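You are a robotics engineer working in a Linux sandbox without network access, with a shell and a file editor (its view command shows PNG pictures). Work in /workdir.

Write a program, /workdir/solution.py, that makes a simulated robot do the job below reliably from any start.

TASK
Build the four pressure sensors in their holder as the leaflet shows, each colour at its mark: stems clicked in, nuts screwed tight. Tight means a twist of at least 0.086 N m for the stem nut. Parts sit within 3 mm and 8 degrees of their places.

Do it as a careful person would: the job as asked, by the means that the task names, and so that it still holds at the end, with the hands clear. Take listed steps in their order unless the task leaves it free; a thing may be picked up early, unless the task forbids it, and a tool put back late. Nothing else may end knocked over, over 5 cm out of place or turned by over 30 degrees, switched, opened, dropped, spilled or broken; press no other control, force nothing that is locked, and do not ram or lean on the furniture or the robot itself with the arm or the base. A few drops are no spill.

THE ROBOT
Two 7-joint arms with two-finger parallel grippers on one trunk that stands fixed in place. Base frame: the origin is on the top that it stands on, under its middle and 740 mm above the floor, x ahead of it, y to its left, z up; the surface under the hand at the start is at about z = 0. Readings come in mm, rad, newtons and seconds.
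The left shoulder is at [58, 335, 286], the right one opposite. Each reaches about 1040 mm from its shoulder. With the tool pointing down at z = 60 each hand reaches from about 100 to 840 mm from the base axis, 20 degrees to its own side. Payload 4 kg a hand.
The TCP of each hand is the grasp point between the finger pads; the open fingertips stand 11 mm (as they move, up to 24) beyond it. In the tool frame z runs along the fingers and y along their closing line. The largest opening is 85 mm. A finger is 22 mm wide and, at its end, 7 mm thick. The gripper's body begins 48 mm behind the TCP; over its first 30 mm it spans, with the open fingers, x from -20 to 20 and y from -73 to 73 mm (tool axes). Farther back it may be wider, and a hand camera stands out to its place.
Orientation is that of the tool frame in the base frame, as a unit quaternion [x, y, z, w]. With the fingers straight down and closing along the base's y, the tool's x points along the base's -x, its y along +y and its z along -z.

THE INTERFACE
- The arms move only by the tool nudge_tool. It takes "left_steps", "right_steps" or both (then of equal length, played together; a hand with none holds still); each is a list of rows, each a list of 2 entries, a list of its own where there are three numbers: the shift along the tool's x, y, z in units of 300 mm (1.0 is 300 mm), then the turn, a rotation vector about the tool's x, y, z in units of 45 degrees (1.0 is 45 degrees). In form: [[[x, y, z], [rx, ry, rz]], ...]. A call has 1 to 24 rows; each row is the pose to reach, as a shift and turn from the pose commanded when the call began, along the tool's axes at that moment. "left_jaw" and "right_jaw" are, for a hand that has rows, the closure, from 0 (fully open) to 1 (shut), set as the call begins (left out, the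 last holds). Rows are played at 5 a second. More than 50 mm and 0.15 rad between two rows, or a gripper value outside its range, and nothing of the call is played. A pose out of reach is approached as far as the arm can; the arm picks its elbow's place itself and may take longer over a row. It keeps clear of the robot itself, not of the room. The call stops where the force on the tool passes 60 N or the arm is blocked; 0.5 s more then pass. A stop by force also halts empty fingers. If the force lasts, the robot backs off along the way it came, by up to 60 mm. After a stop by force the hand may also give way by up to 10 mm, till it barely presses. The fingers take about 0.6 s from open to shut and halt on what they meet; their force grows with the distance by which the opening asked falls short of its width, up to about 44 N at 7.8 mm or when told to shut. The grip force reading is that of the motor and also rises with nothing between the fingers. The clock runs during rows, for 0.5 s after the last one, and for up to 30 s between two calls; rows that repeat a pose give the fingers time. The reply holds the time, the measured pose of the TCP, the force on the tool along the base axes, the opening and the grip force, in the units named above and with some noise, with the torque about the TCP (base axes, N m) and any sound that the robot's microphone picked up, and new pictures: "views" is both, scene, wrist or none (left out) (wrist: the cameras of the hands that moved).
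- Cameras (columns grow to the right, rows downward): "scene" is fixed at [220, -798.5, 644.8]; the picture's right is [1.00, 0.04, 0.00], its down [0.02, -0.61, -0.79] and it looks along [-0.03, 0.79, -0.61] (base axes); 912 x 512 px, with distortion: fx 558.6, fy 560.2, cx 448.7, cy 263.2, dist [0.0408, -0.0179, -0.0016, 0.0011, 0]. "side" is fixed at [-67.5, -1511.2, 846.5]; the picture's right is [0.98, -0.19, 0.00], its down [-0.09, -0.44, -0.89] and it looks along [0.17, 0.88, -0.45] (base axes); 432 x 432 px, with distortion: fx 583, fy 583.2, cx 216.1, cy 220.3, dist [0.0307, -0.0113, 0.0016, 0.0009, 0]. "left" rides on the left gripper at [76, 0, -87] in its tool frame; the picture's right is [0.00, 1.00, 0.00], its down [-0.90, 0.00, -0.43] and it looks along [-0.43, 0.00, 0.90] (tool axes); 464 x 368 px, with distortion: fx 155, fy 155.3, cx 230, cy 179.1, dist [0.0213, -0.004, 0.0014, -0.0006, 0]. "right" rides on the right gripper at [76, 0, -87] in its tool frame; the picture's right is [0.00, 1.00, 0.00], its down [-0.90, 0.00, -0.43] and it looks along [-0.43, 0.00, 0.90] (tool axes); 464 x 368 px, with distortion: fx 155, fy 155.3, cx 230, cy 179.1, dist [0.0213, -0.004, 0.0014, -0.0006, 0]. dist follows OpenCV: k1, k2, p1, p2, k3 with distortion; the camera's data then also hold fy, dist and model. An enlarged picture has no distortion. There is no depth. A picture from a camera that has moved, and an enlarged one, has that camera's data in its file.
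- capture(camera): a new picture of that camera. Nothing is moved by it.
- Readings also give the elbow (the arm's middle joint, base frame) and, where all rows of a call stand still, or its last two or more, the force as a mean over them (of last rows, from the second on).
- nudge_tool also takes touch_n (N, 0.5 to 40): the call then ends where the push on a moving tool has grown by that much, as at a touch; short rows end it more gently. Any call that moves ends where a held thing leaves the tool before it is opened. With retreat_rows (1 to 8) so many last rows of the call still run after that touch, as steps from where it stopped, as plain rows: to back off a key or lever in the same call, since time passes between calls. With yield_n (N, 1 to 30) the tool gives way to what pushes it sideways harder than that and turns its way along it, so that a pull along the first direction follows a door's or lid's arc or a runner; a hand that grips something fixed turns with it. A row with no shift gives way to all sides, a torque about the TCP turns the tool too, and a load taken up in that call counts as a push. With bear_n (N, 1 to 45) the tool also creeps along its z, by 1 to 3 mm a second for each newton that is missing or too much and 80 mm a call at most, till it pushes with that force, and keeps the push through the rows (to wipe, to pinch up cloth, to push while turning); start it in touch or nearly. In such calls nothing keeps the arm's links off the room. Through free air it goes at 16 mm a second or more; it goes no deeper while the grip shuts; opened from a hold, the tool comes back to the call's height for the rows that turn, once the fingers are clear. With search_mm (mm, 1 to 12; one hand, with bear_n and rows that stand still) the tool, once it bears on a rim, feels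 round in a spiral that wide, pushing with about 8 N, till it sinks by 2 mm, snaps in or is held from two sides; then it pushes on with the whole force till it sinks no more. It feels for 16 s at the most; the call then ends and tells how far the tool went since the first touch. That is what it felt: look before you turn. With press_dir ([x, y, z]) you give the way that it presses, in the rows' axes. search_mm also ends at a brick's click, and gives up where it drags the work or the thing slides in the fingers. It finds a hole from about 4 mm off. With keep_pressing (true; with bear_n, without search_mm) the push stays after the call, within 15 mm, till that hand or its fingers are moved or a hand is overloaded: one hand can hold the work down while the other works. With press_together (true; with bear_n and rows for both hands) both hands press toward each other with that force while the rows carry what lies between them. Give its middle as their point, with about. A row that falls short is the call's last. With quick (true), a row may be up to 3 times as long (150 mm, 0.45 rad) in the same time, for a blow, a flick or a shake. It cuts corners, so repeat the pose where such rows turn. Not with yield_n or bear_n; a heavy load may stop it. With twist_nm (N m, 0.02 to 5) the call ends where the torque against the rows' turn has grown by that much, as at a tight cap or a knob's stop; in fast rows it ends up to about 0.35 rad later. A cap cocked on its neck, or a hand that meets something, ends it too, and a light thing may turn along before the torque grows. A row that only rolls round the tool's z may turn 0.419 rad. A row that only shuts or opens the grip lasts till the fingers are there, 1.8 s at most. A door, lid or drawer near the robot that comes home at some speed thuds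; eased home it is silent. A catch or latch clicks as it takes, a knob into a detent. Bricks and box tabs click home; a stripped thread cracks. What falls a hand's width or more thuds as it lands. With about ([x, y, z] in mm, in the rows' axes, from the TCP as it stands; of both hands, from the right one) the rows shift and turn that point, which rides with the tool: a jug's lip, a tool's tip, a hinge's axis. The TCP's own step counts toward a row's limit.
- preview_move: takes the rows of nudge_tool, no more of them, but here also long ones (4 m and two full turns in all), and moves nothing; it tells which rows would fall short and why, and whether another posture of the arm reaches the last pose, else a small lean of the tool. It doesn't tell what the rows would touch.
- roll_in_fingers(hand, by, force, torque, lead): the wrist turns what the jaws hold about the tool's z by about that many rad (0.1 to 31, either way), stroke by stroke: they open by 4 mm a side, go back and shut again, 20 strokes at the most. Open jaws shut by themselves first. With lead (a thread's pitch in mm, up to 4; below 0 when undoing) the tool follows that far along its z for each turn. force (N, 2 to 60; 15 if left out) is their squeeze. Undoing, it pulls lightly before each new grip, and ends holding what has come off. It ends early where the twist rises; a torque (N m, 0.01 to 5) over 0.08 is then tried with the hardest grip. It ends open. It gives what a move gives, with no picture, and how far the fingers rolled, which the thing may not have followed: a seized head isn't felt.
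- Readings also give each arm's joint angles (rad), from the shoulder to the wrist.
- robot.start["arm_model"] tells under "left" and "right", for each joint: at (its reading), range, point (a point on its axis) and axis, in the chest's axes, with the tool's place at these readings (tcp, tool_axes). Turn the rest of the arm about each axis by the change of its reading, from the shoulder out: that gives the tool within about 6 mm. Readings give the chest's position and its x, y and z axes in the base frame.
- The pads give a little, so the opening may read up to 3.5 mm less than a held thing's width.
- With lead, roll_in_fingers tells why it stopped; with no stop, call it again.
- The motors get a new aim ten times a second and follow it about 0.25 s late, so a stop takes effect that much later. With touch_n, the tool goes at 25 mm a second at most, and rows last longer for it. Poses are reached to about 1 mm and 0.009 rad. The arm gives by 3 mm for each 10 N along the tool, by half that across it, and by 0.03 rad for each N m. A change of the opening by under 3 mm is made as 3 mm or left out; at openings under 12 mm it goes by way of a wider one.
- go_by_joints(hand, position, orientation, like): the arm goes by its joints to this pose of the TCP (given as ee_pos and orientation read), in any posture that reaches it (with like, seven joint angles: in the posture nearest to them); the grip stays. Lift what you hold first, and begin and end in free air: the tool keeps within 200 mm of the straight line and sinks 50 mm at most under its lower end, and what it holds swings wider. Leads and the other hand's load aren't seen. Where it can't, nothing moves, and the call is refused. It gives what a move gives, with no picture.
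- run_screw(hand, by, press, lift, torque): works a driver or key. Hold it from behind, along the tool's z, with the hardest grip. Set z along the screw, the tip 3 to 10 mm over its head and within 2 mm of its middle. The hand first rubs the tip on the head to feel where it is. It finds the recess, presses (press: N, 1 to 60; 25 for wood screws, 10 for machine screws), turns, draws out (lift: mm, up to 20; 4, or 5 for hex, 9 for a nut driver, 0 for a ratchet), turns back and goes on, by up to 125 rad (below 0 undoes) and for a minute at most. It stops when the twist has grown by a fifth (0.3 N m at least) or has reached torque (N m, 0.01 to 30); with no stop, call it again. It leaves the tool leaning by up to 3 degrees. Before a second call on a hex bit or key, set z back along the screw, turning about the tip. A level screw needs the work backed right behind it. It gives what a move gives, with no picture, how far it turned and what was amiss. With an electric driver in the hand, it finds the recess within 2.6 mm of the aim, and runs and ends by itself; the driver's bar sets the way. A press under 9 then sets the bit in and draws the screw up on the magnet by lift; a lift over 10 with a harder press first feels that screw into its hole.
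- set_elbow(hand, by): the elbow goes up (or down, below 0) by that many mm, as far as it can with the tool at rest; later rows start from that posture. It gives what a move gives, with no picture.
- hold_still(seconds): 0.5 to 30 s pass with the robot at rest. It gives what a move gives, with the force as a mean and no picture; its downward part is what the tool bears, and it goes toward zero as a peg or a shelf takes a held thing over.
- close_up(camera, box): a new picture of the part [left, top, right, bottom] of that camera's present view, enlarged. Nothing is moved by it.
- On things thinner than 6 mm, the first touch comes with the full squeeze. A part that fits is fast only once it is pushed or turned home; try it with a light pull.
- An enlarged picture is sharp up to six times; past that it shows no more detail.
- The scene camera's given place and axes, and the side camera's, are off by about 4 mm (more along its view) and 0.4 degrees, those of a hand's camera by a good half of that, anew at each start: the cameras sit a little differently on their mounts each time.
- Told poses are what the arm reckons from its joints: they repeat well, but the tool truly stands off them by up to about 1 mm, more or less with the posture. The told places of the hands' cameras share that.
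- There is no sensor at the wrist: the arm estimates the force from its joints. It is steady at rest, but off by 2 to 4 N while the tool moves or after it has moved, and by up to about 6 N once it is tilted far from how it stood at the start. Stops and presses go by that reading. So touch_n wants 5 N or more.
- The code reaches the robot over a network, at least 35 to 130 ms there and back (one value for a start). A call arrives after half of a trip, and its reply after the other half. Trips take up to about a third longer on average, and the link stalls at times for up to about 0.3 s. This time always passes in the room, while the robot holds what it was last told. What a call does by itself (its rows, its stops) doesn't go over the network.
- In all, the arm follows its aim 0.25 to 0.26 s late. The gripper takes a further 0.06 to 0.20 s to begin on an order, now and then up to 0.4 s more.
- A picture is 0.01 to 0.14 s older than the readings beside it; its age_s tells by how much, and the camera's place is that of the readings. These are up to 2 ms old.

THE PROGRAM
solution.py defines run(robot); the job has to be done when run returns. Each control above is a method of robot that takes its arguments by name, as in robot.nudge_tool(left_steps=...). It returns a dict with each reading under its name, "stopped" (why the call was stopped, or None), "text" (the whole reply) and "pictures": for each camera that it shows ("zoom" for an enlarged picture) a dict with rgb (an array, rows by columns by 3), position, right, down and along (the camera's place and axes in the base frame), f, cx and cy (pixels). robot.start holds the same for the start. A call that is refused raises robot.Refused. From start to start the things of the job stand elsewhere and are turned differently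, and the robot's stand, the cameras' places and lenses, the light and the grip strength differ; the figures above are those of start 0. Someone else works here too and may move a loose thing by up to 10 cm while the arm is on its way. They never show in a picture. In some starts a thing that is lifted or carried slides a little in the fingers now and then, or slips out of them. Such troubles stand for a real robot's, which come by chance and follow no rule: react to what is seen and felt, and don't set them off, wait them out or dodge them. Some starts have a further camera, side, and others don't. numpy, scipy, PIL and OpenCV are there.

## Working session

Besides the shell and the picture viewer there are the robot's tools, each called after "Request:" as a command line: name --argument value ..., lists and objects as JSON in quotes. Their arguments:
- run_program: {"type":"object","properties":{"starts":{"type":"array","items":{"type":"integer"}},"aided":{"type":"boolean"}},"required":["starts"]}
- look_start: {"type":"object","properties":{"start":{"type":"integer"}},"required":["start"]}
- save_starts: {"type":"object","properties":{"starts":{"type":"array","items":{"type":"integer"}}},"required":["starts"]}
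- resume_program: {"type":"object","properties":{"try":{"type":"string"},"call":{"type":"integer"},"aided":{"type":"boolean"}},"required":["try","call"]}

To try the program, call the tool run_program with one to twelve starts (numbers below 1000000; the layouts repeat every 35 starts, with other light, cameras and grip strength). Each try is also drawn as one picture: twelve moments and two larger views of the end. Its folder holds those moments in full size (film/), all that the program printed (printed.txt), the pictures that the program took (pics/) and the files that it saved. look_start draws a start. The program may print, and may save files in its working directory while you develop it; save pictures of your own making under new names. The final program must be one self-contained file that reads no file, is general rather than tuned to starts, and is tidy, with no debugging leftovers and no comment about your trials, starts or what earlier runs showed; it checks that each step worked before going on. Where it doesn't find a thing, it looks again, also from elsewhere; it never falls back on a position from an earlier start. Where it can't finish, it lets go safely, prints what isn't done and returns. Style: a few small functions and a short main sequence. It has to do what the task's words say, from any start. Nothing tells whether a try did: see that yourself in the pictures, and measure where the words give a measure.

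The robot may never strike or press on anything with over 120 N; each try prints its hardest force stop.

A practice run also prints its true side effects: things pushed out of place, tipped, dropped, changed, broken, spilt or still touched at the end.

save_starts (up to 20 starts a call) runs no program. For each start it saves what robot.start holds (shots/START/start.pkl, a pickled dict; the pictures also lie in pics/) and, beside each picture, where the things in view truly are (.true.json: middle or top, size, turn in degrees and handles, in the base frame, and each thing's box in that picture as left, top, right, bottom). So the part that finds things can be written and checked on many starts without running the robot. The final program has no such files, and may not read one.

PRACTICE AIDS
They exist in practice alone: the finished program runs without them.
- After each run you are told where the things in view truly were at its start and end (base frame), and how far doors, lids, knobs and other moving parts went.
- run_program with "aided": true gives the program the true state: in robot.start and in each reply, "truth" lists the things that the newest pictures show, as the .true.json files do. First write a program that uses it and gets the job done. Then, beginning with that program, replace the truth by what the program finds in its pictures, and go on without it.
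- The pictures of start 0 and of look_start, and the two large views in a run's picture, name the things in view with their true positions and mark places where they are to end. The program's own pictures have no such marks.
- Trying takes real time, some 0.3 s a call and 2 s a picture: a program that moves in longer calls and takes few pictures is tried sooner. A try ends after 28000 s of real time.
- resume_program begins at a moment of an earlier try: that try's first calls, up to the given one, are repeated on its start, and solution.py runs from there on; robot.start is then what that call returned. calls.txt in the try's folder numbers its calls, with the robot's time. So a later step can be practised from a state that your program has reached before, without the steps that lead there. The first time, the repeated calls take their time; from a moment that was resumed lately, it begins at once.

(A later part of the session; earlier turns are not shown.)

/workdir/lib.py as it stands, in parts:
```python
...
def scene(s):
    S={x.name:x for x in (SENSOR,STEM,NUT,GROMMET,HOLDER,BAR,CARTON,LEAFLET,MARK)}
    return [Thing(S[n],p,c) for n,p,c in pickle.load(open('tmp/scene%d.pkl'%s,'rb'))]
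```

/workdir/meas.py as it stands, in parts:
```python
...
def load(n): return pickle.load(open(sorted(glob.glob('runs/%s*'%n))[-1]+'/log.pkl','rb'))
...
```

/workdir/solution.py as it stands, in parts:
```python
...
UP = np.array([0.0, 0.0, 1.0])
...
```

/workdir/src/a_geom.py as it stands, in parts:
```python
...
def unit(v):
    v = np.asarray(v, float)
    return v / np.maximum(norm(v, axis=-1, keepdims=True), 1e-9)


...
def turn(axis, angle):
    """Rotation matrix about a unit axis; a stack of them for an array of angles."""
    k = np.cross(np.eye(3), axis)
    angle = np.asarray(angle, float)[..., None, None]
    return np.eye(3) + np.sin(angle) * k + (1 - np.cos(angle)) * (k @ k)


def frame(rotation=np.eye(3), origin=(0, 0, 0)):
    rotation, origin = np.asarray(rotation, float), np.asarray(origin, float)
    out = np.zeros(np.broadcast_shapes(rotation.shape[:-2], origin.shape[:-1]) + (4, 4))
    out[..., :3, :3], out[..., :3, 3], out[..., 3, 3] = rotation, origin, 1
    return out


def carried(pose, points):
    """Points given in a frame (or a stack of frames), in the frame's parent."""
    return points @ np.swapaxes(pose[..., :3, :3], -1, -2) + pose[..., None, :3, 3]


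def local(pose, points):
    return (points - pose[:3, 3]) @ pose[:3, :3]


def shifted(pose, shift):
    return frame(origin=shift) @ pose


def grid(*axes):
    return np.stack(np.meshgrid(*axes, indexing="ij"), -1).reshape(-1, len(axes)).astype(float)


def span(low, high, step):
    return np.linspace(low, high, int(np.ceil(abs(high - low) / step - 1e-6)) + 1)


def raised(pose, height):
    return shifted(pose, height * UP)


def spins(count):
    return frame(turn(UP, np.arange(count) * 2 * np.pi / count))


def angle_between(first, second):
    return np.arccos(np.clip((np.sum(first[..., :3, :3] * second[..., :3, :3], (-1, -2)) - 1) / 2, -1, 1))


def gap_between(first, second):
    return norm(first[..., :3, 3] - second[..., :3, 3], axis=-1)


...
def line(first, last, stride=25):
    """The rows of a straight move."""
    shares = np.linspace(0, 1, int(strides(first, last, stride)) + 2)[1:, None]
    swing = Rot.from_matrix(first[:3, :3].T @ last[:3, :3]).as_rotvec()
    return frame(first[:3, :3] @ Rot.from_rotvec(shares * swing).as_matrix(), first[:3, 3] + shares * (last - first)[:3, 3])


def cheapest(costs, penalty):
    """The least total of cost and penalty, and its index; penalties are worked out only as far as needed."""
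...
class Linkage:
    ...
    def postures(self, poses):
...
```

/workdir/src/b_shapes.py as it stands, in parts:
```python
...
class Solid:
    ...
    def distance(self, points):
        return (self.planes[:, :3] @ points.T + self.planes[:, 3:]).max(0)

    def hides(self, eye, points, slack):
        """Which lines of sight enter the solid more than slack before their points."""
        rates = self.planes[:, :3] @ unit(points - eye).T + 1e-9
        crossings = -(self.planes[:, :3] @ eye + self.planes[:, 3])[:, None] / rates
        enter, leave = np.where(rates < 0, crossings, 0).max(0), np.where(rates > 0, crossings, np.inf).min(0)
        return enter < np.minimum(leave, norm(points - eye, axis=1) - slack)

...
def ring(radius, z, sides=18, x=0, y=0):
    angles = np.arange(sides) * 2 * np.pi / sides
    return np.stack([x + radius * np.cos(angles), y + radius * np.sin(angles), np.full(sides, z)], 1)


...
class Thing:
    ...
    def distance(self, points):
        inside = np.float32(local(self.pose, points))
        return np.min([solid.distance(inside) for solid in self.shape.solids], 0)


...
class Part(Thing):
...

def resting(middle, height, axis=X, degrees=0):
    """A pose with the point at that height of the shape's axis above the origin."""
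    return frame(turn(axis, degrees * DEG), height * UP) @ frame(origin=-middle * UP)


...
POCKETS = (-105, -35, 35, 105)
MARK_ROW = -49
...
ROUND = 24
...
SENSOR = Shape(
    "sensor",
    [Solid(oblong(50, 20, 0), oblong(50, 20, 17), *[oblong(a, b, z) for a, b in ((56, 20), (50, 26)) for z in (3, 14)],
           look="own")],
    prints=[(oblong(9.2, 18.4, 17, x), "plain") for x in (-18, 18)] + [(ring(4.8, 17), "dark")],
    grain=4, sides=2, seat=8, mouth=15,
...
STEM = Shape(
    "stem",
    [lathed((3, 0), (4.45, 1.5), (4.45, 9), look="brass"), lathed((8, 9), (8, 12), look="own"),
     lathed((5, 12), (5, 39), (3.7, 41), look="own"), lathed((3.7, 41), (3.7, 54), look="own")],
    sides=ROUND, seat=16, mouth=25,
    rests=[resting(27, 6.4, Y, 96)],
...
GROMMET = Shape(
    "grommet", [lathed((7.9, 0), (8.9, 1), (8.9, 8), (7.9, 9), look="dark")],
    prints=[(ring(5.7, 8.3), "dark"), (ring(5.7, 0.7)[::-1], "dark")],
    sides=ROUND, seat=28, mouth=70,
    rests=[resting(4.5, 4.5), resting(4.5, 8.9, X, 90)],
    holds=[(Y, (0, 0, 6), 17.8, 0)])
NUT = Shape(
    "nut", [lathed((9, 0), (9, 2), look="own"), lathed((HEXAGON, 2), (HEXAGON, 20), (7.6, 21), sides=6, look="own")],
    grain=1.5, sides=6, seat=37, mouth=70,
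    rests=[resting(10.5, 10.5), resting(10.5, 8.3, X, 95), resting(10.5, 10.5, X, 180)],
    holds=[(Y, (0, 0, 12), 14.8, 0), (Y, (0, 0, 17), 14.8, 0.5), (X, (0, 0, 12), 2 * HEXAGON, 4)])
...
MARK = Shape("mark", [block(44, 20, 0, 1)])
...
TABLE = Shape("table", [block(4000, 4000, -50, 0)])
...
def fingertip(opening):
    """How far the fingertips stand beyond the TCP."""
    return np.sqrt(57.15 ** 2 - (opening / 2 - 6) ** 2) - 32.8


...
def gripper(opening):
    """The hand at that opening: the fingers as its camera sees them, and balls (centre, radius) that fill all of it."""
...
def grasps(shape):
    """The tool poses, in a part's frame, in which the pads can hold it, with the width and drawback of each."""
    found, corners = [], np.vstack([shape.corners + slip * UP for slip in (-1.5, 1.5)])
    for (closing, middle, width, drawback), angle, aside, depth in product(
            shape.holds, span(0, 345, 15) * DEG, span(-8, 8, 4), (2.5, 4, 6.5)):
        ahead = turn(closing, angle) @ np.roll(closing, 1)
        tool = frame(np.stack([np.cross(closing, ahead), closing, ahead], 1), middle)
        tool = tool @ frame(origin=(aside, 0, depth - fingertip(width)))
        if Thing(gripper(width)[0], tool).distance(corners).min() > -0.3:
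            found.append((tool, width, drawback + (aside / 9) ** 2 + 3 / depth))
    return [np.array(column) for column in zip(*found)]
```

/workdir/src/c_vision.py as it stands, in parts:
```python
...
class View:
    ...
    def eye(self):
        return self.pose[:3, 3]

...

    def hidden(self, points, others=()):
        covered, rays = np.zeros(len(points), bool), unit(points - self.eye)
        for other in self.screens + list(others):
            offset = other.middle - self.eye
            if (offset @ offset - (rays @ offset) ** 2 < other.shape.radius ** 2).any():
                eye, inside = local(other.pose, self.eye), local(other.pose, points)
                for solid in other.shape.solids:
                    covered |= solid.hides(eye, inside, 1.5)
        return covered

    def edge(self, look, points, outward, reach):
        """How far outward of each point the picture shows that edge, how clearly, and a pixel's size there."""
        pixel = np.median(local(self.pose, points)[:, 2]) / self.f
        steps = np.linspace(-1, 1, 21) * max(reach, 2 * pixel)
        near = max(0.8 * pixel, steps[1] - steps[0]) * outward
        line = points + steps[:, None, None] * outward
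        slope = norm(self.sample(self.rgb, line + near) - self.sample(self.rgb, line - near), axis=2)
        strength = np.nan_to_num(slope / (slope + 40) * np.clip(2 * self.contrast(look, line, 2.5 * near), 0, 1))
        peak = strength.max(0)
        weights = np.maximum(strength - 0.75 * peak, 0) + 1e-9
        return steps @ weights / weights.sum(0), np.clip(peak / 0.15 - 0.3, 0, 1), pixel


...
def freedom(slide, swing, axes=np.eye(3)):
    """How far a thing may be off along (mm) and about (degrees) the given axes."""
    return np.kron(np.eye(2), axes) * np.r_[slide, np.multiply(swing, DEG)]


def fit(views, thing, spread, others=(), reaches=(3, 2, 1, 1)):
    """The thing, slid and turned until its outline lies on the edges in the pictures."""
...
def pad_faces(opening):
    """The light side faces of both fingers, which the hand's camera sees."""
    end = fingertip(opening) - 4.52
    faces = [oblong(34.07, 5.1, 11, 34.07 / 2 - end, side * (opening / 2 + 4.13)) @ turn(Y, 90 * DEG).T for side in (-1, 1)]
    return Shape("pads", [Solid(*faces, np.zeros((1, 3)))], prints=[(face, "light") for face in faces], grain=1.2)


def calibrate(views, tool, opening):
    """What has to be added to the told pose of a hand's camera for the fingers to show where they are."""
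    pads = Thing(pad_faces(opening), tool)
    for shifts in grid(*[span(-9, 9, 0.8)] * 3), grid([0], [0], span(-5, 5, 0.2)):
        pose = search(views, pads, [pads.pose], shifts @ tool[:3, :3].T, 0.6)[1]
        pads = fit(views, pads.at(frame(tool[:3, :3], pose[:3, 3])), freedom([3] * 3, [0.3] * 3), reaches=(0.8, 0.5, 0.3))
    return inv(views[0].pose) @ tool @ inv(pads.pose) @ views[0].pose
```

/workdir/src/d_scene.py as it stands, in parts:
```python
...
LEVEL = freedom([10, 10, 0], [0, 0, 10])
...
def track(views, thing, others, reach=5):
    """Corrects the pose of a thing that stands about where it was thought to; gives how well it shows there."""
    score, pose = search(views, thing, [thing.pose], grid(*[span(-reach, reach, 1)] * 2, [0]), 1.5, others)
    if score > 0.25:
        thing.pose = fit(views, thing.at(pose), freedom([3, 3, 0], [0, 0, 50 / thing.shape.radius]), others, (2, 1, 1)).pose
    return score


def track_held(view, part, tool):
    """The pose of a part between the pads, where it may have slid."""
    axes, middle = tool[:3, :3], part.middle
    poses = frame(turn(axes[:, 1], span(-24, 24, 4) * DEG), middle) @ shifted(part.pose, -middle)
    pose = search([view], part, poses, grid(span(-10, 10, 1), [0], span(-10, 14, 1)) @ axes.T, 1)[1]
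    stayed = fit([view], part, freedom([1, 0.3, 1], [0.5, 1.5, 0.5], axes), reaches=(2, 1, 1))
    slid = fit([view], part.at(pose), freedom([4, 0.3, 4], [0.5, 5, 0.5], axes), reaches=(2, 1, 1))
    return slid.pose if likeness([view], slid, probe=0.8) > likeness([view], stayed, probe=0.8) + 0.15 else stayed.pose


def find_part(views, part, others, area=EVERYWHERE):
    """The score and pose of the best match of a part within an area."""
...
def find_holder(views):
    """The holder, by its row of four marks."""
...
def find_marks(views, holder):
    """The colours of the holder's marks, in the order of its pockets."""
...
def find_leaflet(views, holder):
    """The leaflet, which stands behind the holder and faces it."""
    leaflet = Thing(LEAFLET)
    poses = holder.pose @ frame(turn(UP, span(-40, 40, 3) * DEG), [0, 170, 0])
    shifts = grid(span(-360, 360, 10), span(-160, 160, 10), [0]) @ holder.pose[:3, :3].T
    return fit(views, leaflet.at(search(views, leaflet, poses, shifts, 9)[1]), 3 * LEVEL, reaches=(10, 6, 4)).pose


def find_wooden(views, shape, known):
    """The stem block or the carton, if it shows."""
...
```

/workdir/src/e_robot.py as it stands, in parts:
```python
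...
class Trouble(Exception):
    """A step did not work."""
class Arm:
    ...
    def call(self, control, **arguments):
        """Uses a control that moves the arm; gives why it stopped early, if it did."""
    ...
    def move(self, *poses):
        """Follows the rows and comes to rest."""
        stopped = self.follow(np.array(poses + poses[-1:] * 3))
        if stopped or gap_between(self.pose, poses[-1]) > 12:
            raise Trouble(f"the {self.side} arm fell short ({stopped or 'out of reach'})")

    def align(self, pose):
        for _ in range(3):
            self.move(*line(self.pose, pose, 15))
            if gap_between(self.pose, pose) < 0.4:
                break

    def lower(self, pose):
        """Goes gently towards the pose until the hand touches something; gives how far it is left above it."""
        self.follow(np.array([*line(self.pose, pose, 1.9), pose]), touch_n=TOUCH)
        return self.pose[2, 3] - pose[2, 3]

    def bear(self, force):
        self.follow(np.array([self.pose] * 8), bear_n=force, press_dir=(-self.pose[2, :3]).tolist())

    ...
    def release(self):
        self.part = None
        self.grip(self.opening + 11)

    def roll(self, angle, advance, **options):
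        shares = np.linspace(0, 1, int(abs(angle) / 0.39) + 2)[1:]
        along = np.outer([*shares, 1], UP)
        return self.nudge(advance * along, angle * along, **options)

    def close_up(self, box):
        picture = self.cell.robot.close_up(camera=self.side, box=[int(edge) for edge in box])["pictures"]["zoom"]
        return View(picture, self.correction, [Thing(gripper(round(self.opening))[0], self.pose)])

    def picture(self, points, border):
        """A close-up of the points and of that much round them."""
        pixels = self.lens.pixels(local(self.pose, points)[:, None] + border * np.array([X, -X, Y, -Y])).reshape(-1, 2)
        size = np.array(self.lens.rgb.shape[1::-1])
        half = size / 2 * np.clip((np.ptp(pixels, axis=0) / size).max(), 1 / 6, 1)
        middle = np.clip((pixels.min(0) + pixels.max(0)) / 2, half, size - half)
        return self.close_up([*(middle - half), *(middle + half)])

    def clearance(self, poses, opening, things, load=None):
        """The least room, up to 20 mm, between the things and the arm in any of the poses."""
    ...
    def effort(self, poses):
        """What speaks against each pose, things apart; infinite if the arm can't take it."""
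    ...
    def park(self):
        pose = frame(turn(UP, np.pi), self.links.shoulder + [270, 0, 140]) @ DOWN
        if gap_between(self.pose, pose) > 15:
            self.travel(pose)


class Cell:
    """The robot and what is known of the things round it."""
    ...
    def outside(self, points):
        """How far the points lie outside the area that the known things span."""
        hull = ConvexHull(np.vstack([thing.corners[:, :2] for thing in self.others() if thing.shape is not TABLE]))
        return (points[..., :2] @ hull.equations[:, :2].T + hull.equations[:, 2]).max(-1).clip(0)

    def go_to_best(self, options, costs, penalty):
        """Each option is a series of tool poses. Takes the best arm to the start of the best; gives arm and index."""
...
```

```bash
cd /workdir && cat > src/f_job.py <<'E'


# ---------------------------------------------------------------- looking

HIGH, CLOSE = 350, 120      # heights of the TCP for a survey and for a close look
TILES = [(left, top, left + 132, top + 105) for left in (108, 224) for top in (0, 89)]


def viewpoints(target, height):
    """Tool poses at that height in which the camera has the target straight ahead, clear of the fingers."""
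    leans = np.vstack([turn(X, span(-30, 30, 15) * DEG), turn(Y, np.array([-30, -15, 15, 30]) * DEG)])
    poses = shifted((spins(ROUND)[:, None] @ DOWN @ frame(leans)).reshape(-1, 4, 4), target) @ frame(origin=-76 * X)
    return shifted(poses, poses[:, :3, 2] * ((height - poses[:, 2, 3]) / poses[:, 2, 2])[:, None])


def prepare(cell):
    """Lifts the hands clear and finds how their cameras sit."""
    for arm in cell.arms:
        arm.move(*line(arm.pose, raised(arm.pose, HIGH - arm.pose[2, 3])))
        faces = [carried(arm.pose, face) for face, _ in pad_faces(arm.opening).prints]
        views = [arm.picture(face, 9) for face in faces]
        arm.correction = calibrate(views, arm.pose, arm.opening)


def scan(cell, spot, facing):
    """A wide picture of the table round a spot, and four enlarged ones."""
    options = viewpoints(spot * [1, 1, 0], HIGH)[:, None]
    arm, _ = cell.go_to_best(options, options[:, 0, :3, 0] @ facing,
                             lambda arm, index: arm.crowding(options[index], arm.opening, cell.others()))
    return arm.close_up((0, 0, *arm.lens.rgb.shape[1::-1])), [arm.close_up(box) for box in TILES]


def meet_holder(cell):
    """Finds the holder and lists the parts that its marks ask for."""
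    for spot in grid([380, 600], [-50, 250, -350], [0]):
        tiles = scan(cell, spot, X)[1]
        cell.holder.pose = find_holder(tiles)
        if cell.holder.pose is not None:
            break
    else:
        raise Trouble("the holder is not to be seen")
    for colour, x in zip(find_marks(tiles, cell.holder), POCKETS):
        cell.marks.append(Thing(MARK, cell.holder.pose @ frame(origin=(x, MARK_ROW, 7.3)), colour))
        cell.parts.append(Part(SENSOR, None, colour, f"{colour} sensor", cell.holder,
                               frame(turn(UP, 90 * DEG), (x, 0, SENSOR.seat))))
    for shape, sensor in list(product((STEM, GROMMET, NUT), cell.parts)):
        cell.parts.append(Part(shape, None, "dark" if shape is GROMMET else sensor.colour, f"{sensor.name}'s {shape.name}",
                               sensor, raised(frame(), shape.seat - SENSOR.seat)))


def survey(cell, spots, facing, least):
    """Looks over the spots for all things whose places are not known."""
    wide, tiles = zip(*[scan(cell, spot, facing) for spot in spots])
    tiles = sum(tiles, [])
    if cell.leaflet.pose is None:
        cell.leaflet.pose = find_leaflet(wide, cell.holder)
    for thing, views in (cell.bar, tiles), (cell.carton, wide):
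        if thing.pose is None:
            thing.pose = find_wooden(views, thing.shape, cell.others())
    for part in sorted(cell.parts, key=lambda part: -part.shape.radius):
        if part.pose is None:
            score, pose = find_part(tiles, part, cell.others())
            part.pose = pose if score > least else None


def survey_table(cell, swing=0.0):
    spots = np.array([(x, y, 0) for x in (-310, 10, 330) for y in (-170, 50)])
    survey(cell, carried(cell.holder.pose, spots), turn(UP, swing) @ cell.holder.pose[:3, 1], 0.35)


def inspect(cell, part):
    """Measures a part and its neighbours in two close views; tells whether it is there."""
    spot, others = np.minimum(part.middle, [np.inf, np.inf, 25]), cell.others(part)
    options = viewpoints(spot, CLOSE)[:, None] @ frame(origin=[-38 * Y, 38 * Y])
    around = spot + ring(part.shape.radius, 0, 6)

    def penalty(arm, index):
        eyes = (options[index] @ arm.lens.pose)[:, :3, 3]
        return arm.crowding(options[index], arm.opening, others) + 4 * np.mean([hidden(eye, around, others) for eye in eyes])

    arm, index = cell.go_to_best(options, abs(options[:, 0, :3, 1] @ part.pose[:3, 2]), penalty)
    views = [arm.picture(spot[None], 65)]
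    arm.move(*line(*options[index]))
    views.append(arm.picture(spot[None], 65))
    for other in cell.holder, cell.bar, *cell.parts:
        if other in others and other.distance(spot[None])[0] < 55:
            track(views, other, cell.others(other))
    score, pose = find_part(views, part, others, spot[:2, None] + [-50, 50])
    part.pose = settle(views, part.at(pose), others) if score > 0.45 else None
    return part.pose is not None


def locate(cell, part):
    """Finds a loose part: where it was last seen, else round there, else anywhere on the table."""
    if part.pose is not None:
        spot = part.middle
        if inspect(cell, part):
            return
        survey(cell, [spot], cell.holder.pose[:3, 1], 0.5)
    if part.pose is None or not inspect(cell, part):
        survey_table(cell, next(cell.swings))
        if part.pose is None or not inspect(cell, part):
            raise Trouble("it is not to be seen")


# ---------------------------------------------------------------- picking and placing

APPROACH = 38               # height over a grip from which the hand takes its last look
NUDGES = [(0, 0), (0, 0), (1.7, 0), (-1.7, 0), (3.4, 0), (-3.4, 0), (0, 1.5), (0, -1.5)]


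def destinations(cell, part):
    """Where a part may be taken, and at what cost: to its seat, or else to a free spot for a better grip."""
    seats = part.goal @ spins(2 if part.shape is SENSOR else ROUND)
    spots = part.middle * [1, 1, 0] + grid(*[span(-300, 300, 20)] * 2, [0])
    room = np.min([thing.distance(spots + 5 * UP) - 15 * thing.shape.berth
                   for thing in cell.others(part) if thing.shape is not TABLE], 0)
    spot = spots[np.argmax(room.clip(None, 70) - norm(spots - part.middle, axis=1) / 10 - 5 * cell.outside(spots))]
    spares = [shifted(spins(12) @ rest, spot) for rest in part.shape.rests]
    costs = np.repeat(5 + 4 * part.detours + 4 * np.arange(len(spares)), 12)
    return np.vstack([seats, *spares]), np.r_[np.zeros(len(seats)), costs]


def reach_for(cell, part):
    """Takes a hand over the part, for the grip that best suits both ends of its way; gives arm, grip and width."""
    tools, widths, drawbacks = grasps(part.shape)
    turns, others = spins(part.shape.sides), cell.others(part)
    picks = (part.pose @ turns)[:, None] @ tools
    tips = picks[..., 2, 3] + fingertip(widths) * picks[..., 2, 2] - 11 * abs(picks[..., 2, 0])
    spin, kind = np.nonzero((picks[..., 2, 2] < -0.37) & (abs(picks[..., 2, 1]) < 0.25) & (tips > 0))
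    kinds, rank = np.unique(kind, return_inverse=True)
    goals, detours = destinations(cell, part)
    picks, places = picks[spin, kind], goals @ tools[kinds, None]
    ends = {arm: detours + arm.effort(places) for arm in cell.arms}

    @lru_cache(None)
    def end_penalty(arm, k):
        total, _ = cheapest(ends[arm][k], lambda goal: arm.crowding(places[k, goal], widths[kinds[k]] + 11, others))
        return total - ends[arm][k].min()

    def penalty(arm, index):
        crowding = 2 * arm.crowding(picks[index], widths[kind[index]] + 4, others)
        return crowding if np.isinf(crowding) else crowding + end_penalty(arm, rank[index])

    costs = drawbacks[kind] + [ends[arm].min(1)[rank] for arm in cell.arms]
    arm, index = cell.go_to_best(np.stack([raised(picks, APPROACH), picks], 1), costs, penalty)
    width = widths[kind[index]]
    arm.grip(width + 4 + np.clip(arm.clearance(raised(picks[index], 6), width + 4, others) - 2, 0, 8))
    return arm, turns[spin[index]] @ tools[kind[index]], width


def pick(cell, part):
    arm, grip, width = reach_for(cell, part)
    if track([arm.picture(part.corners, 10)], part, cell.others(part)) < 0.25:
        raise Trouble("it is no longer there")
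    tool = part.pose @ grip
    arm.align(shifted(tool, APPROACH * (UP - tool[2, 1] * tool[:3, 1])))
    if arm.lower(tool) < 2.5:
        if cell.readings["stopped"]:
            arm.move(raised(arm.pose, 1))
        arm.grip(width - 2.3 if part.shape is GROMMET else 0)
        if -3.5 < arm.opening - width < 1.5:
            arm.part, arm.hold = part, shifted(inv(grip), local(arm.pose, tool[:3, 3]) * [1, 0, 1])
            return arm
        arm.grip(max(width, arm.opening) + 5)
    arm.shunned.append(tool)
    raise Trouble("the fingers did not get hold of it")


def carry(cell, arm, may_seat=True):
    """Takes the held part over its seat, or else over a free spot; gives the pose that it is to be lowered to."""
    part = arm.part
    goals, detours = destinations(cell, part)
    places, others = goals @ inv(arm.hold), cell.others(part)
    hovers = shifted(places, np.outer(20 + (detours == 0) * (part.shape.mouth - part.shape.seat), UP))
    _, index = cell.go_to_best(np.stack([hovers, places], 1), np.where(may_seat | (detours > 0), detours, np.inf),
                               lambda arm, index: arm.crowding(raised(places[index], 4), arm.opening + 11, others))
    return goals[index], detours[index] == 0


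def put_down(arm, goal):
    arm.part.detours += 1
    arm.lower(raised(goal @ inv(arm.hold), -3))
    arm.release()


def insert(cell, arm, goal):
    """Lowers the held part into its seat, looking again and feeling a little aside each time that it catches."""
    part, depth = arm.part, arm.part.shape.mouth - arm.part.shape.seat
    seat = inv(part.base.pose) @ goal
    for nudge in NUDGES:
        view = arm.picture(np.vstack([part.corners, ring(30, 20) + part.goal[:3, 3] * [1, 1, 0]]),
                           45 if part.shape is SENSOR else 6)
        if track([view], part.base, cell.others(part.base)) < 0.25:
            raise Trouble("its seat is not to be seen")
        arm.hold = inv(arm.pose) @ track_held(view, part, arm.pose)
        across = unit(arm.pose[:3, 1] * [1, 1, 0])
        tool = shifted(part.base.pose @ seat @ inv(arm.hold), nudge[0] * np.cross(across, UP) + nudge[1] * across)
        arm.align(raised(tool, depth + 5))
        if arm.lower(raised(tool, -3)) < 0.55 * depth:
            arm.release()
            part.pose, part.placed = part.goal, True
            return
        arm.move(*line(arm.pose, raised(arm.pose, 20)))
    raise Trouble("it does not go in")


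def fetch(cell, part):
    locate(cell, part)
    arm = pick(cell, part)
    try:
        goal, seated = carry(cell, arm)
        insert(cell, arm, goal) if seated else put_down(arm, goal)
    finally:
        if arm.part:
            put_down(arm, carry(cell, arm, may_seat=False)[0])


# ---------------------------------------------------------------- pressing and screwing

TORQUE = 0.14               # N m, well over the 0.086 asked for
FREE_TURNS = 5.4            # of the thread's six
PITCH = 1.0


def stand_over(cell, part, tips, opening, sweep=0.0):
    """Takes a hand upright over a placed part, with room to roll; gives it and its pose with the tips at that height."""
    sensor = part if part.shape is SENSOR else part.base
    others = [thing for thing in cell.others(sensor) if norm((thing.middle - sensor.middle)[:2]) > 8]
    rolls = frame(turn(UP, span(0, sweep, 20 * DEG)))
    poses = raised(spins(ROUND)[:, None] @ DOWN @ rolls, tips + fingertip(opening) - SENSOR.seat)
    lows, lift = sensor.pose @ poses, 85 - tips
    arm, index = cell.go_to_best(np.hstack([raised(lows[:, :1], lift), lows]), 0,
                                 lambda arm, index: arm.crowding(lows[index], opening, others))
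    arm.grip(opening)
    if track([arm.picture(sensor.corners, 8)], sensor, cell.others(sensor)) < 0.25:
        raise Trouble("its sensor is not to be seen")
    arm.align(raised(sensor.pose @ poses[index, 0], 12 if part is sensor else lift - 8))
    return arm, sensor.pose @ poses[index, 0]


def press(cell, part):
    """Feels with the fingertips that the part's top is as low as it should be, and presses it home if need be."""
    opening, forces = {SENSOR: (0, [12]), STEM: (0, [25, 45]), GROMMET: (13.5, [15, 30]), NUT: (10.5, [])}[part.shape]
    arm, tool = stand_over(cell, part, part.shape.seat + part.shape.height, opening)
    arm.lower(raised(tool, -5))
    for force in forces:
        if arm.pose[2, 3] - tool[2, 3] > (-2.5 if part.shape is STEM and not cell.snapped else 2):
            arm.bear(force)
    excess = arm.pose[2, 3] - tool[2, 3]
    arm.move(*line(arm.pose, raised(arm.pose, 25)))
    if abs(excess) > 2.5:
        part.placed = False
        raise Trouble(f"its top is {excess:.0f} mm off its height")
    if part.shape is STEM and not cell.snapped:
        raise Trouble("it has not clicked")


def screw(cell, part):
    """Runs the nut down its thread in long strokes, then tightens it to the torque."""
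    sweep = 240 * DEG
    arm, tool = stand_over(cell, part, NUT.seat + 11, 25, sweep)
    if arm.lower(tool) > 3:
        raise Trouble("the fingers did not get round it")
    for _ in range(int(FREE_TURNS * 2 * np.pi / sweep)):
        arm.grip(12)
        if arm.opening < 13:
            arm.grip(25)
            part.placed = False
            raise Trouble("it is not on its stem")
        arm.roll(sweep, PITCH * sweep / (2 * np.pi))
        arm.grip(25)
        arm.roll(-sweep, -PITCH * sweep / (2 * np.pi))
    arm.roll(sweep / 2, 0)
    arm.align(tool @ frame(turn(UP, sweep / 2), 4 * UP))
    if not any(arm.call("roll_in_fingers", hand=arm.side, by=2 * np.pi, lead=PITCH, torque=TORQUE) for _ in range(8)):
        raise Trouble("it does not get tight")


# ---------------------------------------------------------------- the job

def build_in(cell, part):
    """One attempt at a part; one that is only put down for a better grip stays to be done."""
    if not part.placed:
        cell.snapped = False
        fetch(cell, part)
    if part.placed:
        if part.shape is NUT:
            screw(cell, part)
        press(cell, part)
        part.done = True


def build_step(cell, parts):
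    for part in parts * 8:
        try:
            if not part.done:
                build_in(cell, part)
        except Trouble as trouble:
            print(f"{part.name}: {trouble}")


def run(robot):
    cell = Cell(robot)
    try:
        prepare(cell)
        meet_holder(cell)
        survey_table(cell)
        for shape in SENSOR, STEM, GROMMET, NUT:
            build_step(cell, [part for part in cell.parts if part.shape is shape])
        for arm in cell.arms:
            arm.park()
    except (Trouble, robot.Refused) as trouble:
        print(f"stopped: {trouble}")
    print("not done:", ", ".join(part.name for part in cell.parts if not part.done) or "nothing")
E
python3 - <<'E'
s=open('/workdir/src/c_vision.py').read()
i=s.index("    def hidden(self"); j=s.index("    def edge(self")
s=s[:i]+'''    def hidden(self, points, others=()):
        return hidden(self.eye, points, [*self.screens, *others])

'''+s[j:]
open('/workdir/src/c_vision.py','w').write(s)
s=open('/workdir/src/b_shapes.py').read()
s=s.replace('''def resting(''','''def hidden(eye, points, things):
    """Which of the points the things hide from the eye."""
    covered, rays = np.zeros(len(points), bool), unit(points - eye)
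    for thing in things:
        offset = thing.middle - eye
        if thing.shape is not TABLE and (offset @ offset - (rays @ offset) ** 2 < thing.shape.radius ** 2).any():
            own_eye, own_points = local(thing.pose, eye), local(thing.pose, points)
            for solid in thing.shape.solids:
                covered |= solid.hides(own_eye, own_points, 1.5)
    return covered


def resting(''')
open('/workdir/src/b_shapes.py','w').write(s)
s=open('/workdir/src/d_scene.py').read()
s=s.replace('''def track_held(''','''def settle(views, part, others):
    """The pose of a part seen from two places: level on its support, unless the views show that it is not."""
    level = fit(views, part, LEVEL, others)
    free = fit(views, level, freedom([5] * 3, [10] * 3), others, (4, 3, 2, 1, 1))
    askew = angle_between(free.pose, level.pose) > 7 * DEG or norm(free.middle - level.middle) > 3
    return free.pose if askew or part.shape is STEM else level.pose


def track_held(''')
open('/workdir/src/d_scene.py','w').write(s)
E
cat > fake.py <<'E'
# offline stand-in for the robot: ideal kinematics, no pictures
from lib import *
class Fake:
    class Refused(Exception): pass
    def __init__(s,n):
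        s.start=pickle.load(open('shots/%d/start.pkl'%n,'rb')); s.r=dict(s.start); s.rows=0; s.cell=None; s.trace=[]
    def capture(s,camera): return s.start
    def preview_move(s,**k): return {'text':'ok'}
    def nudge_tool(s,**k):
        s.r=dict(s.r,text='',stopped=None)
        for i,h in enumerate(('left','right')):
            if h+'_steps' not in k: continue
            st=np.array(k[h+'_steps']); assert len(st)<=24; s.rows+=len(st)
            T=frame(Rot.from_quat(s.r[h+'_orientation']).as_matrix(),s.r[h+'_ee_pos'])
            P=T@frame(Rot.from_rotvec(st[:,1]*45*DEG).as_matrix(),st[:,0]*300); A=np.vstack([T[None],P]); s.trace+=list(P)
            assert gap_between(A[1:],A[:-1]).max()<50 and angle_between(A[1:],A[:-1]).max()<0.15,(gap_between(A[1:],A[:-1]).max(),angle_between(A[1:],A[:-1]).max())
            L=s.cell.arms[i].links
            s.r[h+'_ee_pos']=list(P[-1,:3,3]); s.r[h+'_orientation']=list(Rot.from_matrix(P[-1,:3,:3]).as_quat()); s.r[h+'_joint angles']=[0]*6+[L.roll_sign*L.postures(P[-1])[-1]]
            if h+'_jaw' in k: s.r[h+'_opening']=85*(1-k[h+'_jaw'])
        return s.r
def make(n):
    f=Fake(n); c=f.cell=Cell(f); T=scene(n)
    for t in T:
        for x in (c.holder,c.leaflet,c.bar,c.carton):
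            if x.shape is t.shape: x.pose=t.pose
    c.marks=[t for t in T if t.shape is MARK]
    for m,x in zip(c.marks,POCKETS): c.parts.append(Part(SENSOR,None,m.colour,m.colour+' sensor',c.holder,frame(turn(UP,90*DEG),(x,0,8))))
    for sh,se in list(product((STEM,GROMMET,NUT),c.parts)): c.parts.append(Part(sh,None,'dark' if sh is GROMMET else se.colour,se.colour+' '+sh.name,se,raised(frame(),sh.seat-8)))
    for p in c.parts:
        t=next((t for t in T if t.shape is p.shape and t.colour==p.colour),None)
        if t: p.pose=t.pose; T.remove(t)
    for a in c.arms: a.move(*line(a.pose,raised(a.pose,350-a.pose[2,3])))
    return c
E
cat > t_plan.py <<'E'
import os; os.environ['OMP_NUM_THREADS']=os.environ['OPENBLAS_NUM_THREADS']='1'
from fake import *
from multiprocessing import Pool
verbose=len(sys.argv)>2
def job(n):
    c=make(n); out=[]; t00=time.time()
    for sh in (SENSOR,STEM,GROMMET,NUT):
      for p in [p for p in c.parts if p.shape is sh and p.pose is not None]*3:
        if p.done: continue
        t0=time.time(); stage='reach'
        try:
            at=p.middle
            arm,g,w=reach_for(c,p); tool=p.pose@g; cl=arm.clearance(raised(tool,6),w+4,c.others(p)); e1=arm.effort(tool)
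            arm.move(*line(arm.pose,tool)); arm.grip(w); arm.part,arm.hold=p,inv(g); stage='carry'; k=len(c.robot.trace)
            goal,seated=carry(c,arm); top=max((T@arm.hold)[2,3] for T in c.robot.trace[k:]); arm.move(*line(arm.pose,goal@g)); e2=arm.effort(arm.pose); t2=np.arccos(-arm.pose[2,2].clip(-1,1))/DEG; arm.release()
            msg='  %s %s %s w%.0f tilt %.0f/%.0f eff %.1f/%.1f clr %.1f top %.0f %s'%(p.name,at.round(),arm.side,w,np.arccos(-tool[2,2].clip(-1,1))/DEG,t2,e1,e2,cl,top,'' if seated else 'STAGED')
            if seated:
                p.placed=p.done=True; stage='over'
                arm,tool=stand_over(c,p,*((48,25,240*DEG) if sh is NUT else (sh.seat+sh.height,0))); arm.move(*line(arm.pose,tool))
            else: p.detours+=1
            if verbose or not seated or cl<3 or e1+e2>5 or top>200 or time.time()-t0>10: out.append(msg+' %.1fs'%(time.time()-t0))
        except Trouble as e:
            out.append('  FAIL %s %s %s %s %.1fs'%(p.name,at.round(),stage,e,time.time()-t0))
            for a in c.arms: a.part=None
    print(n,'rows',c.robot.rows,'%.0fs'%(time.time()-t00),*['\n'+o for o in out],flush=True)
import lib
lib.track=lambda *a,**k:1; Arm.picture=lambda *a:None
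Pool(2).map(job,eval(sys.argv[1]),1)
E
timeout 550 python3 t_plan.py "[26,0]" v
```

```text
26 rows 1467 6s 
  red sensor [285.  89.   9.] right w26 tilt 0/0 eff 0.0/0.0 clr 14.1 top 38  0.9s 
  yellow sensor [251. 161.   9.] right w26 tilt 0/0 eff 0.0/0.0 clr 14.1 top 38  0.1s 
  green sensor [393. 170.   9.] right w26 tilt 0/0 eff 0.0/0.0 clr 14.1 top 38  0.1s 
  blue sensor [379. 313.   8.] left w26 tilt 0/0 eff 0.4/0.0 clr 14.1 top 38  0.2s 
  red stem [ 370. -395.   34.] right w10 tilt 0/0 eff 0.0/0.0 clr 10.3 top 59  0.5s 
  yellow stem [ 334. -525.    6.] right w10 tilt 6/6 eff 0.1/0.1 clr 7.4 top 52 STAGED 0.2s 
  FAIL green stem [ 334. -296.    6.] reach no hand can get there 0.3s 
  blue stem [ 370. -345.   34.] right w10 tilt 0/0 eff 0.0/0.0 clr 20.0 top 59  0.1s 
  yellow stem [ 334. -545.    6.] right w10 tilt 36/60 eff 2.9/1.6 clr 7.0 top 93  0.2s 
  FAIL green stem [ 334. -296.    6.] reach no hand can get there 0.2s 
  FAIL green stem [ 334. -296.    6.] reach no hand can get there 0.4s 
  red grommet [ 465. -359.    5.] right w18 tilt 0/0 eff 0.0/0.0 clr 8.0 top 90  0.3s 
  yellow grommet [225. -70.   4.] left w18 tilt 0/0 eff 0.0/0.0 clr 8.0 top 90  0.2s 
  green grommet [285. -45.   4.] left w18 tilt 0/0 eff 0.0/0.0 clr 8.0 top 90  0.1s 
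  blue grommet [297. 322.   4.] right w18 tilt 0/0 eff 0.0/0.0 clr 8.0 top 90  0.2s 
  red nut [  91. -248.   10.] left w15 tilt 15/15 eff 0.1/0.1 clr 8.1 top 270  1.8s 
  yellow nut [ 176. -357.   10.] left w15 tilt 15/15 eff 0.1/0.1 clr 9.0 top 90  0.2s 
  green nut [ 263. -450.   10.] right w15 tilt 15/15 eff 0.1/0.1 clr 9.0 top 90  0.1s 
  blue nut [ 155. -156.   11.] left w15 tilt 0/0 eff 0.0/0.0 clr 11.4 top 90  0.2s
0 rows 1428 7s 
  red sensor [262. 247.   8.] right w26 tilt 0/0 eff 0.0/0.0 clr 14.1 top 38  0.9s 
  yellow sensor [154. 293.   8.] right w56 tilt 15/15 eff 0.1/0.1 clr 11.6 top 43  0.4s 
  green sensor [396. 164.   8.] right w26 tilt 0/0 eff 0.0/0.0 clr 7.5 top 37  0.5s 
  blue sensor [383. 245.   9.] right w26 tilt 0/0 eff 0.0/0.0 clr 14.1 top 38  0.1s 
  red stem [ 353. -311.    6.] right w7 tilt 24/24 eff 0.3/0.3 clr 3.4 top 52 STAGED 1.1s 
  yellow stem [ 387. -320.    6.] left w10 tilt 36/60 eff 0.6/1.6 clr 7.0 top 52  0.2s 
  green stem [ 386. -143.    6.] left w10 tilt 51/45 eff 1.2/0.9 clr 4.0 top 203  0.8s 
  FAIL blue stem [ 277. -299.    6.] reach no hand can get there 0.2s 
  red stem [ 373. -251.    6.] right w10 tilt 36/60 eff 1.1/1.9 clr 6.7 top 93  0.2s 
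  FAIL blue stem [ 277. -299.    6.] reach no hand can get there 0.2s 
  FAIL blue stem [ 277. -299.    6.] reach no hand can get there 0.2s 
  red grommet [178. -84.   5.] left w18 tilt 0/0 eff 0.0/0.0 clr 8.0 top 90  0.1s 
  yellow grommet [398. 353.   4.] left w18 tilt 0/0 eff 0.2/0.0 clr 8.0 top 90  0.1s 
  green grommet [403. -36.   4.] left w18 tilt 0/0 eff 0.0/0.0 clr 8.0 top 90  0.1s 
  blue grommet [ 249. -206.    5.] left w18 tilt 0/0 eff 0.0/0.0 clr 5.2 top 90  0.7s 
  red nut [ 149. -173.   11.] left w15 tilt 0/0 eff 0.0/0.0 clr 11.4 top 90  0.3s 
  yellow nut [ 240. -195.   10.] left w15 tilt 0/0 eff 0.0/0.0 clr 11.4 top 90  0.2s 
  green nut [ 238. -381.   10.] left w15 tilt 15/15 eff 0.1/0.1 clr 9.0 top 90  0.2s 
  blue nut [257. -40.  10.] left w15 tilt 0/0 eff 0.0/0.0 clr 8.1 top 90  0.1s
```

```bash
cd /workdir && python3 - <<'E'
s=open('src/b_shapes.py').read()
s=s.replace("    found, corners = [], np.vstack([shape.corners + slip * UP for slip in (-1.5, 1.5)])\n","    found = []\n")
s=s.replace("        if Thing(gripper(width)[0], tool).distance(corners).min() > -0.3:","        corners = (local(tool, shape.corners)[:, None] + grid([-1, 1], [0], [-1, 1])).reshape(-1, 3)\n        if Thing(gripper(width)[0], frame()).distance(corners).min() > -0.3:")
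open('src/b_shapes.py','w').write(s)
E
sed -i 's/np.repeat(5 + 4 \* part.detours/np.repeat(8 + 4 * part.detours/' src/f_job.py; timeout 580 python3 t_plan.py "range(35)"
```

```text
1 rows 11 0s
2 rows 12 0s
3 rows 11 0s
0 rows 1566 8s 
  red stem [ 353. -311.    6.] right w54 tilt 6/6 eff 1.3/0.4 clr 6.9 top 55 STAGED 1.0s 
  green stem [ 386. -143.    6.] left w10 tilt 51/45 eff 1.2/0.9 clr 4.0 top 203  0.6s 
  blue stem [ 277. -299.    6.] left w54 tilt 6/6 eff 0.3/0.3 clr 2.7 top 55 STAGED 1.6s 
  blue stem [ 237. -299.    6.] left w10 tilt 24/24 eff 0.4/0.4 clr 7.6 top 51 STAGED 0.2s 
  blue stem [ 237. -299.    6.] left w10 tilt 24/24 eff 0.4/0.4 clr 7.6 top 51 STAGED 0.2s
5 rows 12 0s
6 rows 13 0s
7 rows 9 0s
4 rows 1688 11s 
  green stem [ 400. -221.    6.] right w54 tilt 6/6 eff 0.3/0.3 clr 5.7 top 55 STAGED 0.8s 
  blue stem [ 450. -337.    6.] right w10 tilt 9/9 eff 1.7/0.2 clr 7.6 top 52 STAGED 0.1s 
  blue stem [ 490. -377.    6.] right w10 tilt 6/6 eff 0.4/0.0 clr 7.4 top 52 STAGED 0.2s 
  green grommet [304.  62.   4.] right w18 tilt 15/15 eff 0.1/0.1 clr 2.5 top 90  2.0s
8 rows 1789 4s 
  red stem [ 406. -405.    6.] right w10 tilt 24/24 eff 0.3/0.3 clr 6.8 top 51 STAGED 0.1s 
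  yellow stem [ 442. -451.    6.] right w10 tilt 6/6 eff 0.0/0.0 clr 7.4 top 52 STAGED 0.5s 
  blue stem [ 345. -337.    6.] left w54 tilt 6/6 eff 0.3/0.3 clr 4.4 top 55 STAGED 1.3s 
  red stem [ 226. -445.    6.] right w10 tilt 24/24 eff 0.3/0.3 clr 7.6 top 51 STAGED 0.1s 
  red stem [ 226. -445.    6.] right w10 tilt 24/24 eff 0.3/0.3 clr 7.6 top 51 STAGED 0.1s
10 rows 1634 5s 
  green stem [ 292. -233.    6.] right w10 tilt 24/24 eff 0.3/0.3 clr 7.0 top 51 STAGED 0.2s 
  FAIL blue stem [ 359. -384.    6.] carry no hand can get there 0.5s 
  green stem [ 232. -193.    6.] left w10 tilt 6/6 eff 0.0/0.0 clr 7.4 top 52 STAGED 0.3s 
  FAIL blue stem [ 359. -384.    6.] carry no hand can get there 0.5s 
  green stem [ 232. -193.    6.] left w10 tilt 6/6 eff 0.0/0.0 clr 7.4 top 52 STAGED 0.3s 
  FAIL blue stem [ 359. -384.    6.] carry no hand can get there 0.6s 
  blue nut [ 119. -254.   10.] left w15 tilt 15/15 eff 0.1/0.1 clr 7.8 top 271  0.2s
11 rows 13 0s
9 rows 1766 7s 
  yellow stem [ 407. -463.    6.] right w7 tilt 9/9 eff 0.3/0.0 clr 7.2 top 52 STAGED 1.0s 
  green stem [ 425. -239.    6.] right w54 tilt 6/6 eff 0.3/0.3 clr 5.4 top 55 STAGED 1.0s 
  FAIL blue stem [ 405. -344.    6.] carry no hand can get there 0.8s 
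  green stem [ 565. -339.    6.] right w10 tilt 6/6 eff 0.0/0.0 clr 7.4 top 52 STAGED 0.2s 
  blue stem [ 405. -344.    6.] right w54 tilt 6/6 eff 0.3/0.3 clr 5.4 top 55 STAGED 0.7s 
  green stem [ 565. -339.    6.] right w10 tilt 6/6 eff 0.0/0.0 clr 7.4 top 52 STAGED 0.3s
13 rows 10 0s
14 rows 11 0s
12 rows 1448 5s 
  green stem [ 450. -244.    6.] right w16 tilt 9/9 eff 0.0/0.0 clr 5.8 top 52 STAGED 0.5s 
  green stem [ 230. -104.    6.] right w10 tilt 9/9 eff 0.0/0.0 clr 7.6 top 52 STAGED 0.1s 
  green stem [ 230. -104.    6.] right w10 tilt 9/9 eff 0.0/0.0 clr 7.6 top 52 STAGED 0.3s 
  yellow nut [ 175. -306.   10.] left w15 tilt 15/15 eff 0.1/0.1 clr 9.0 top 351  0.4s
16 rows 13 0s
15 rows 1563 6s 
  red stem [ 310. -240.    6.] left w10 tilt 9/9 eff 0.0/0.0 clr 7.6 top 52 STAGED 0.2s 
  yellow stem [ 364. -341.    6.] left w16 tilt 21/21 eff 0.2/0.2 clr 5.8 top 52 STAGED 0.9s 
  red stem [ 270. -180.    6.] right w10 tilt 9/9 eff 0.0/0.0 clr 7.6 top 52 STAGED 0.3s 
  red stem [ 270. -180.    6.] left w10 tilt 6/6 eff 0.0/0.0 clr 7.4 top 52 STAGED 0.4s
18 rows 12 0s
19 rows 14 0s
20 rows 11 0s
21 rows 1487 8s 
  yellow stem [ 433. -434.    6.] right w10 tilt 9/9 eff 0.0/0.0 clr 7.6 top 52 STAGED 0.2s 
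  FAIL blue stem [ 394. -292.    6.] reach no hand can get there 1.2s 
  yellow stem [ 433. -454.    6.] right w10 tilt 36/60 eff 1.0/4.2 clr 8.2 top 131  0.3s 
  FAIL blue stem [ 394. -292.    6.] reach no hand can get there 1.2s 
  FAIL blue stem [ 394. -292.    6.] reach no hand can get there 1.4s
23 rows 11 0s
22 rows 1808 5s 
  red stem [ 409. -262.    6.] right w54 tilt 6/6 eff 0.3/0.3 clr 6.9 top 55 STAGED 0.6s 
  FAIL yellow stem [ 357. -339.    6.] carry no hand can get there 0.8s 
  blue stem [ 451. -203.    6.] right w10 tilt 9/9 eff 0.1/0.0 clr 7.6 top 53 STAGED 0.5s 
  yellow stem [ 357. -339.    6.] left w54 tilt 6/6 eff 0.5/0.3 clr 6.9 top 55 STAGED 0.6s 
  blue stem [ 311. -403.    6.] right w10 tilt 9/9 eff 0.0/0.0 clr 7.6 top 52 STAGED 0.1s 
  yellow stem [ 277. -319.    6.] right w10 tilt 24/24 eff 0.3/0.3 clr 7.6 top 51 STAGED 0.2s 
  blue stem [ 311. -403.    6.] right w10 tilt 9/9 eff 0.0/0.0 clr 7.6 top 52 STAGED 0.2s
25 rows 1721 7s 
  red stem [ 342. -492.    6.] right w16 tilt 9/9 eff 0.1/0.0 clr 7.4 top 51 STAGED 0.5s 
  yellow stem [ 263. -566.    6.] right w10 tilt 36/60 eff 3.8/1.6 clr 7.0 top 56  0.2s 
  green stem [ 242. -282.   14.] right w10 tilt 24/24 eff 0.3/0.3 clr 4.9 top 50 STAGED 0.7s 
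  green stem [ 142. -162.    6.] left w10 tilt 6/6 eff 0.0/0.0 clr 7.4 top 52 STAGED 0.4s 
  green stem [ 142. -162.    6.] left w10 tilt 6/6 eff 0.0/0.0 clr 7.4 top 52 STAGED 0.3s
24 rows 1552 10s 
  red stem [ 362. -457.    6.] right w54 tilt 6/6 eff 0.4/0.3 clr 4.5 top 55 STAGED 0.8s 
  yellow stem [ 358. -517.    6.] right w10 tilt 51/45 eff 4.1/0.9 clr 4.7 top 53  0.2s 
  FAIL green stem [ 373. -303.    6.] reach no hand can get there 1.2s 
  blue stem [ 397. -344.    6.] right w10 tilt 24/24 eff 0.3/0.3 clr 3.3 top 51 STAGED 0.3s 
  FAIL green stem [ 373. -303.    6.] reach no hand can get there 1.5s 
  blue stem [ 237. -464.    6.] right w10 tilt 24/24 eff 0.3/0.3 clr 7.6 top 51 STAGED 0.1s 
  FAIL green stem [ 373. -303.    6.] reach no hand can get there 1.3s 
  blue stem [ 237. -464.    6.] right w10 tilt 24/24 eff 0.3/0.3 clr 7.6 top 51 STAGED 0.1s 
  blue grommet [369.  45.   4.] right w18 tilt 15/15 eff 0.1/0.1 clr 2.0 top 90  2.1s
26 rows 1610 5s 
  green stem [ 334. -296.    6.] left w54 tilt 6/6 eff 0.8/0.4 clr 6.3 top 55 STAGED 1.1s 
  green stem [ 274. -336.    6.] left w10 tilt 9/9 eff 0.0/0.0 clr 7.6 top 52 STAGED 0.1s 
  green stem [ 274. -336.    6.] left w10 tilt 9/9 eff 0.0/0.0 clr 7.6 top 52 STAGED 0.1s 
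  red nut [  91. -248.   10.] left w15 tilt 15/15 eff 0.1/0.1 clr 8.1 top 270  1.6s
28 rows 11 0s
29 rows 8 0s
30 rows 11 0s
27 rows 1516 7s 
  red stem [ 430. -425.    6.] right w10 tilt 9/9 eff 0.0/0.0 clr 7.6 top 52 STAGED 0.1s 
  FAIL green stem [ 413. -261.    6.] reach no hand can get there 1.6s 
  red stem [ 470. -445.    6.] right w10 tilt 6/6 eff 0.1/0.0 clr 7.4 top 52 STAGED 0.1s 
  FAIL green stem [ 413. -261.    6.] reach no hand can get there 1.5s 
  FAIL green stem [ 413. -261.    6.] reach no hand can get there 1.8s
31 rows 2064 10s 
  red stem [ 366. -439.    6.] right w10 tilt 9/9 eff 1.4/0.5 clr 7.6 top 53 STAGED 0.3s 
  yellow stem [ 352. -577.    6.] right w10 tilt 36/60 eff 1.6/4.3 clr 7.0 top 133  0.2s 
  FAIL green stem [ 227. -383.    6.] carry no hand can get there 1.2s 
  red stem [ 206. -519.    6.] right w10 tilt 9/9 eff 0.5/0.1 clr 7.6 top 52 STAGED 0.2s 
  green stem [ 227. -383.    6.] left w10 tilt 24/24 eff 0.3/0.7 clr 7.2 top 51 STAGED 0.2s 
  red stem [ 206. -539.    6.] right w10 tilt 9/9 eff 0.1/0.1 clr 7.6 top 52 STAGED 0.1s 
  green stem [ 207. -463.    6.] left w10 tilt 39/39 eff 0.7/0.7 clr 7.9 top 52 STAGED 0.2s 
  FAIL red grommet [ 118. -283.    5.] carry no hand can get there 1.5s 
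  FAIL red grommet [ 118. -283.    5.] carry no hand can get there 1.6s 
  FAIL red grommet [ 118. -283.    5.] carry no hand can get there 1.8s 
  red nut [ 162. -291.   11.] left w15 tilt 30/30 eff 0.4/0.5 clr 9.2 top 271  0.3s
33 rows 8 0s
34 rows 14 0s
32 rows 1646 6s 
  red stem [ 405. -442.    6.] right w54 tilt 6/6 eff 0.9/0.4 clr 2.0 top 55 STAGED 0.8s 
  yellow stem [ 429. -525.    6.] right w54 tilt 6/6 eff 0.5/0.3 clr 3.6 top 55 STAGED 1.0s 
  green stem [ 443. -363.    6.] right w54 tilt 6/6 eff 0.3/0.4 clr 2.4 top 55 STAGED 1.3s 
  yellow stem [ 369. -505.    6.] right w10 tilt 36/60 eff 1.4/3.7 clr 7.0 top 133  0.2smultiprocessing.pool.RemoteTraceback: 
"""
Traceback (most recent call last):
  File "/workdir/t_plan.py", line 13, in job
    arm,g,w=reach_for(c,p); tool=p.pose@g; cl=arm.clearance(raised(tool,6),w+4,c.others(p)); e1=arm.effort(tool)
            ~~~~~~~~~^^^^^
  File "/workdir/src/f_job.py", line 146, in reach_for
    arm, index = cell.go_to_best(np.stack([raised(picks, APPROACH), picks], 1), costs, penalty)
                 ~~~~~~~~~~~~~~~^^^^^^^^^^^^^^^^^^^^^^^^^^^^^^^^^^^^^^^^^^^^^^^^^^^^^^^^^^^^^^^
  File "/workdir/src/e_robot.py", line 209, in go_to_best
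    total, side, index = cheapest(np.add(costs, efforts), lambda side, index: penalty(self.arms[side], index))
                         ~~~~~~~~^^^^^^^^^^^^^^^^^^^^^^^^^^^^^^^^^^^^^^^^^^^^^^^^^^^^^^^^^^^^^^^^^^^^^^^^^^^^^
  File "/workdir/src/a_geom.py", line 94, in cheapest
    index = np.unravel_index(totals.argmin(), totals.shape)
                             ~~~~~~~~~~~~~^^
ValueError: attempt to get argmin of an empty sequence
"""

The above exception was the direct cause of the following exception:

Traceback (most recent call last):
  File "/workdir/t_plan.py", line 28, in <module>
    Pool(2).map(job,eval(sys.argv[1]),1)
    ~~~~~~~~~~~^^^^^^^^^^^^^^^^^^^^^^^^^
ValueError: attempt to get argmin of an empty sequence
```

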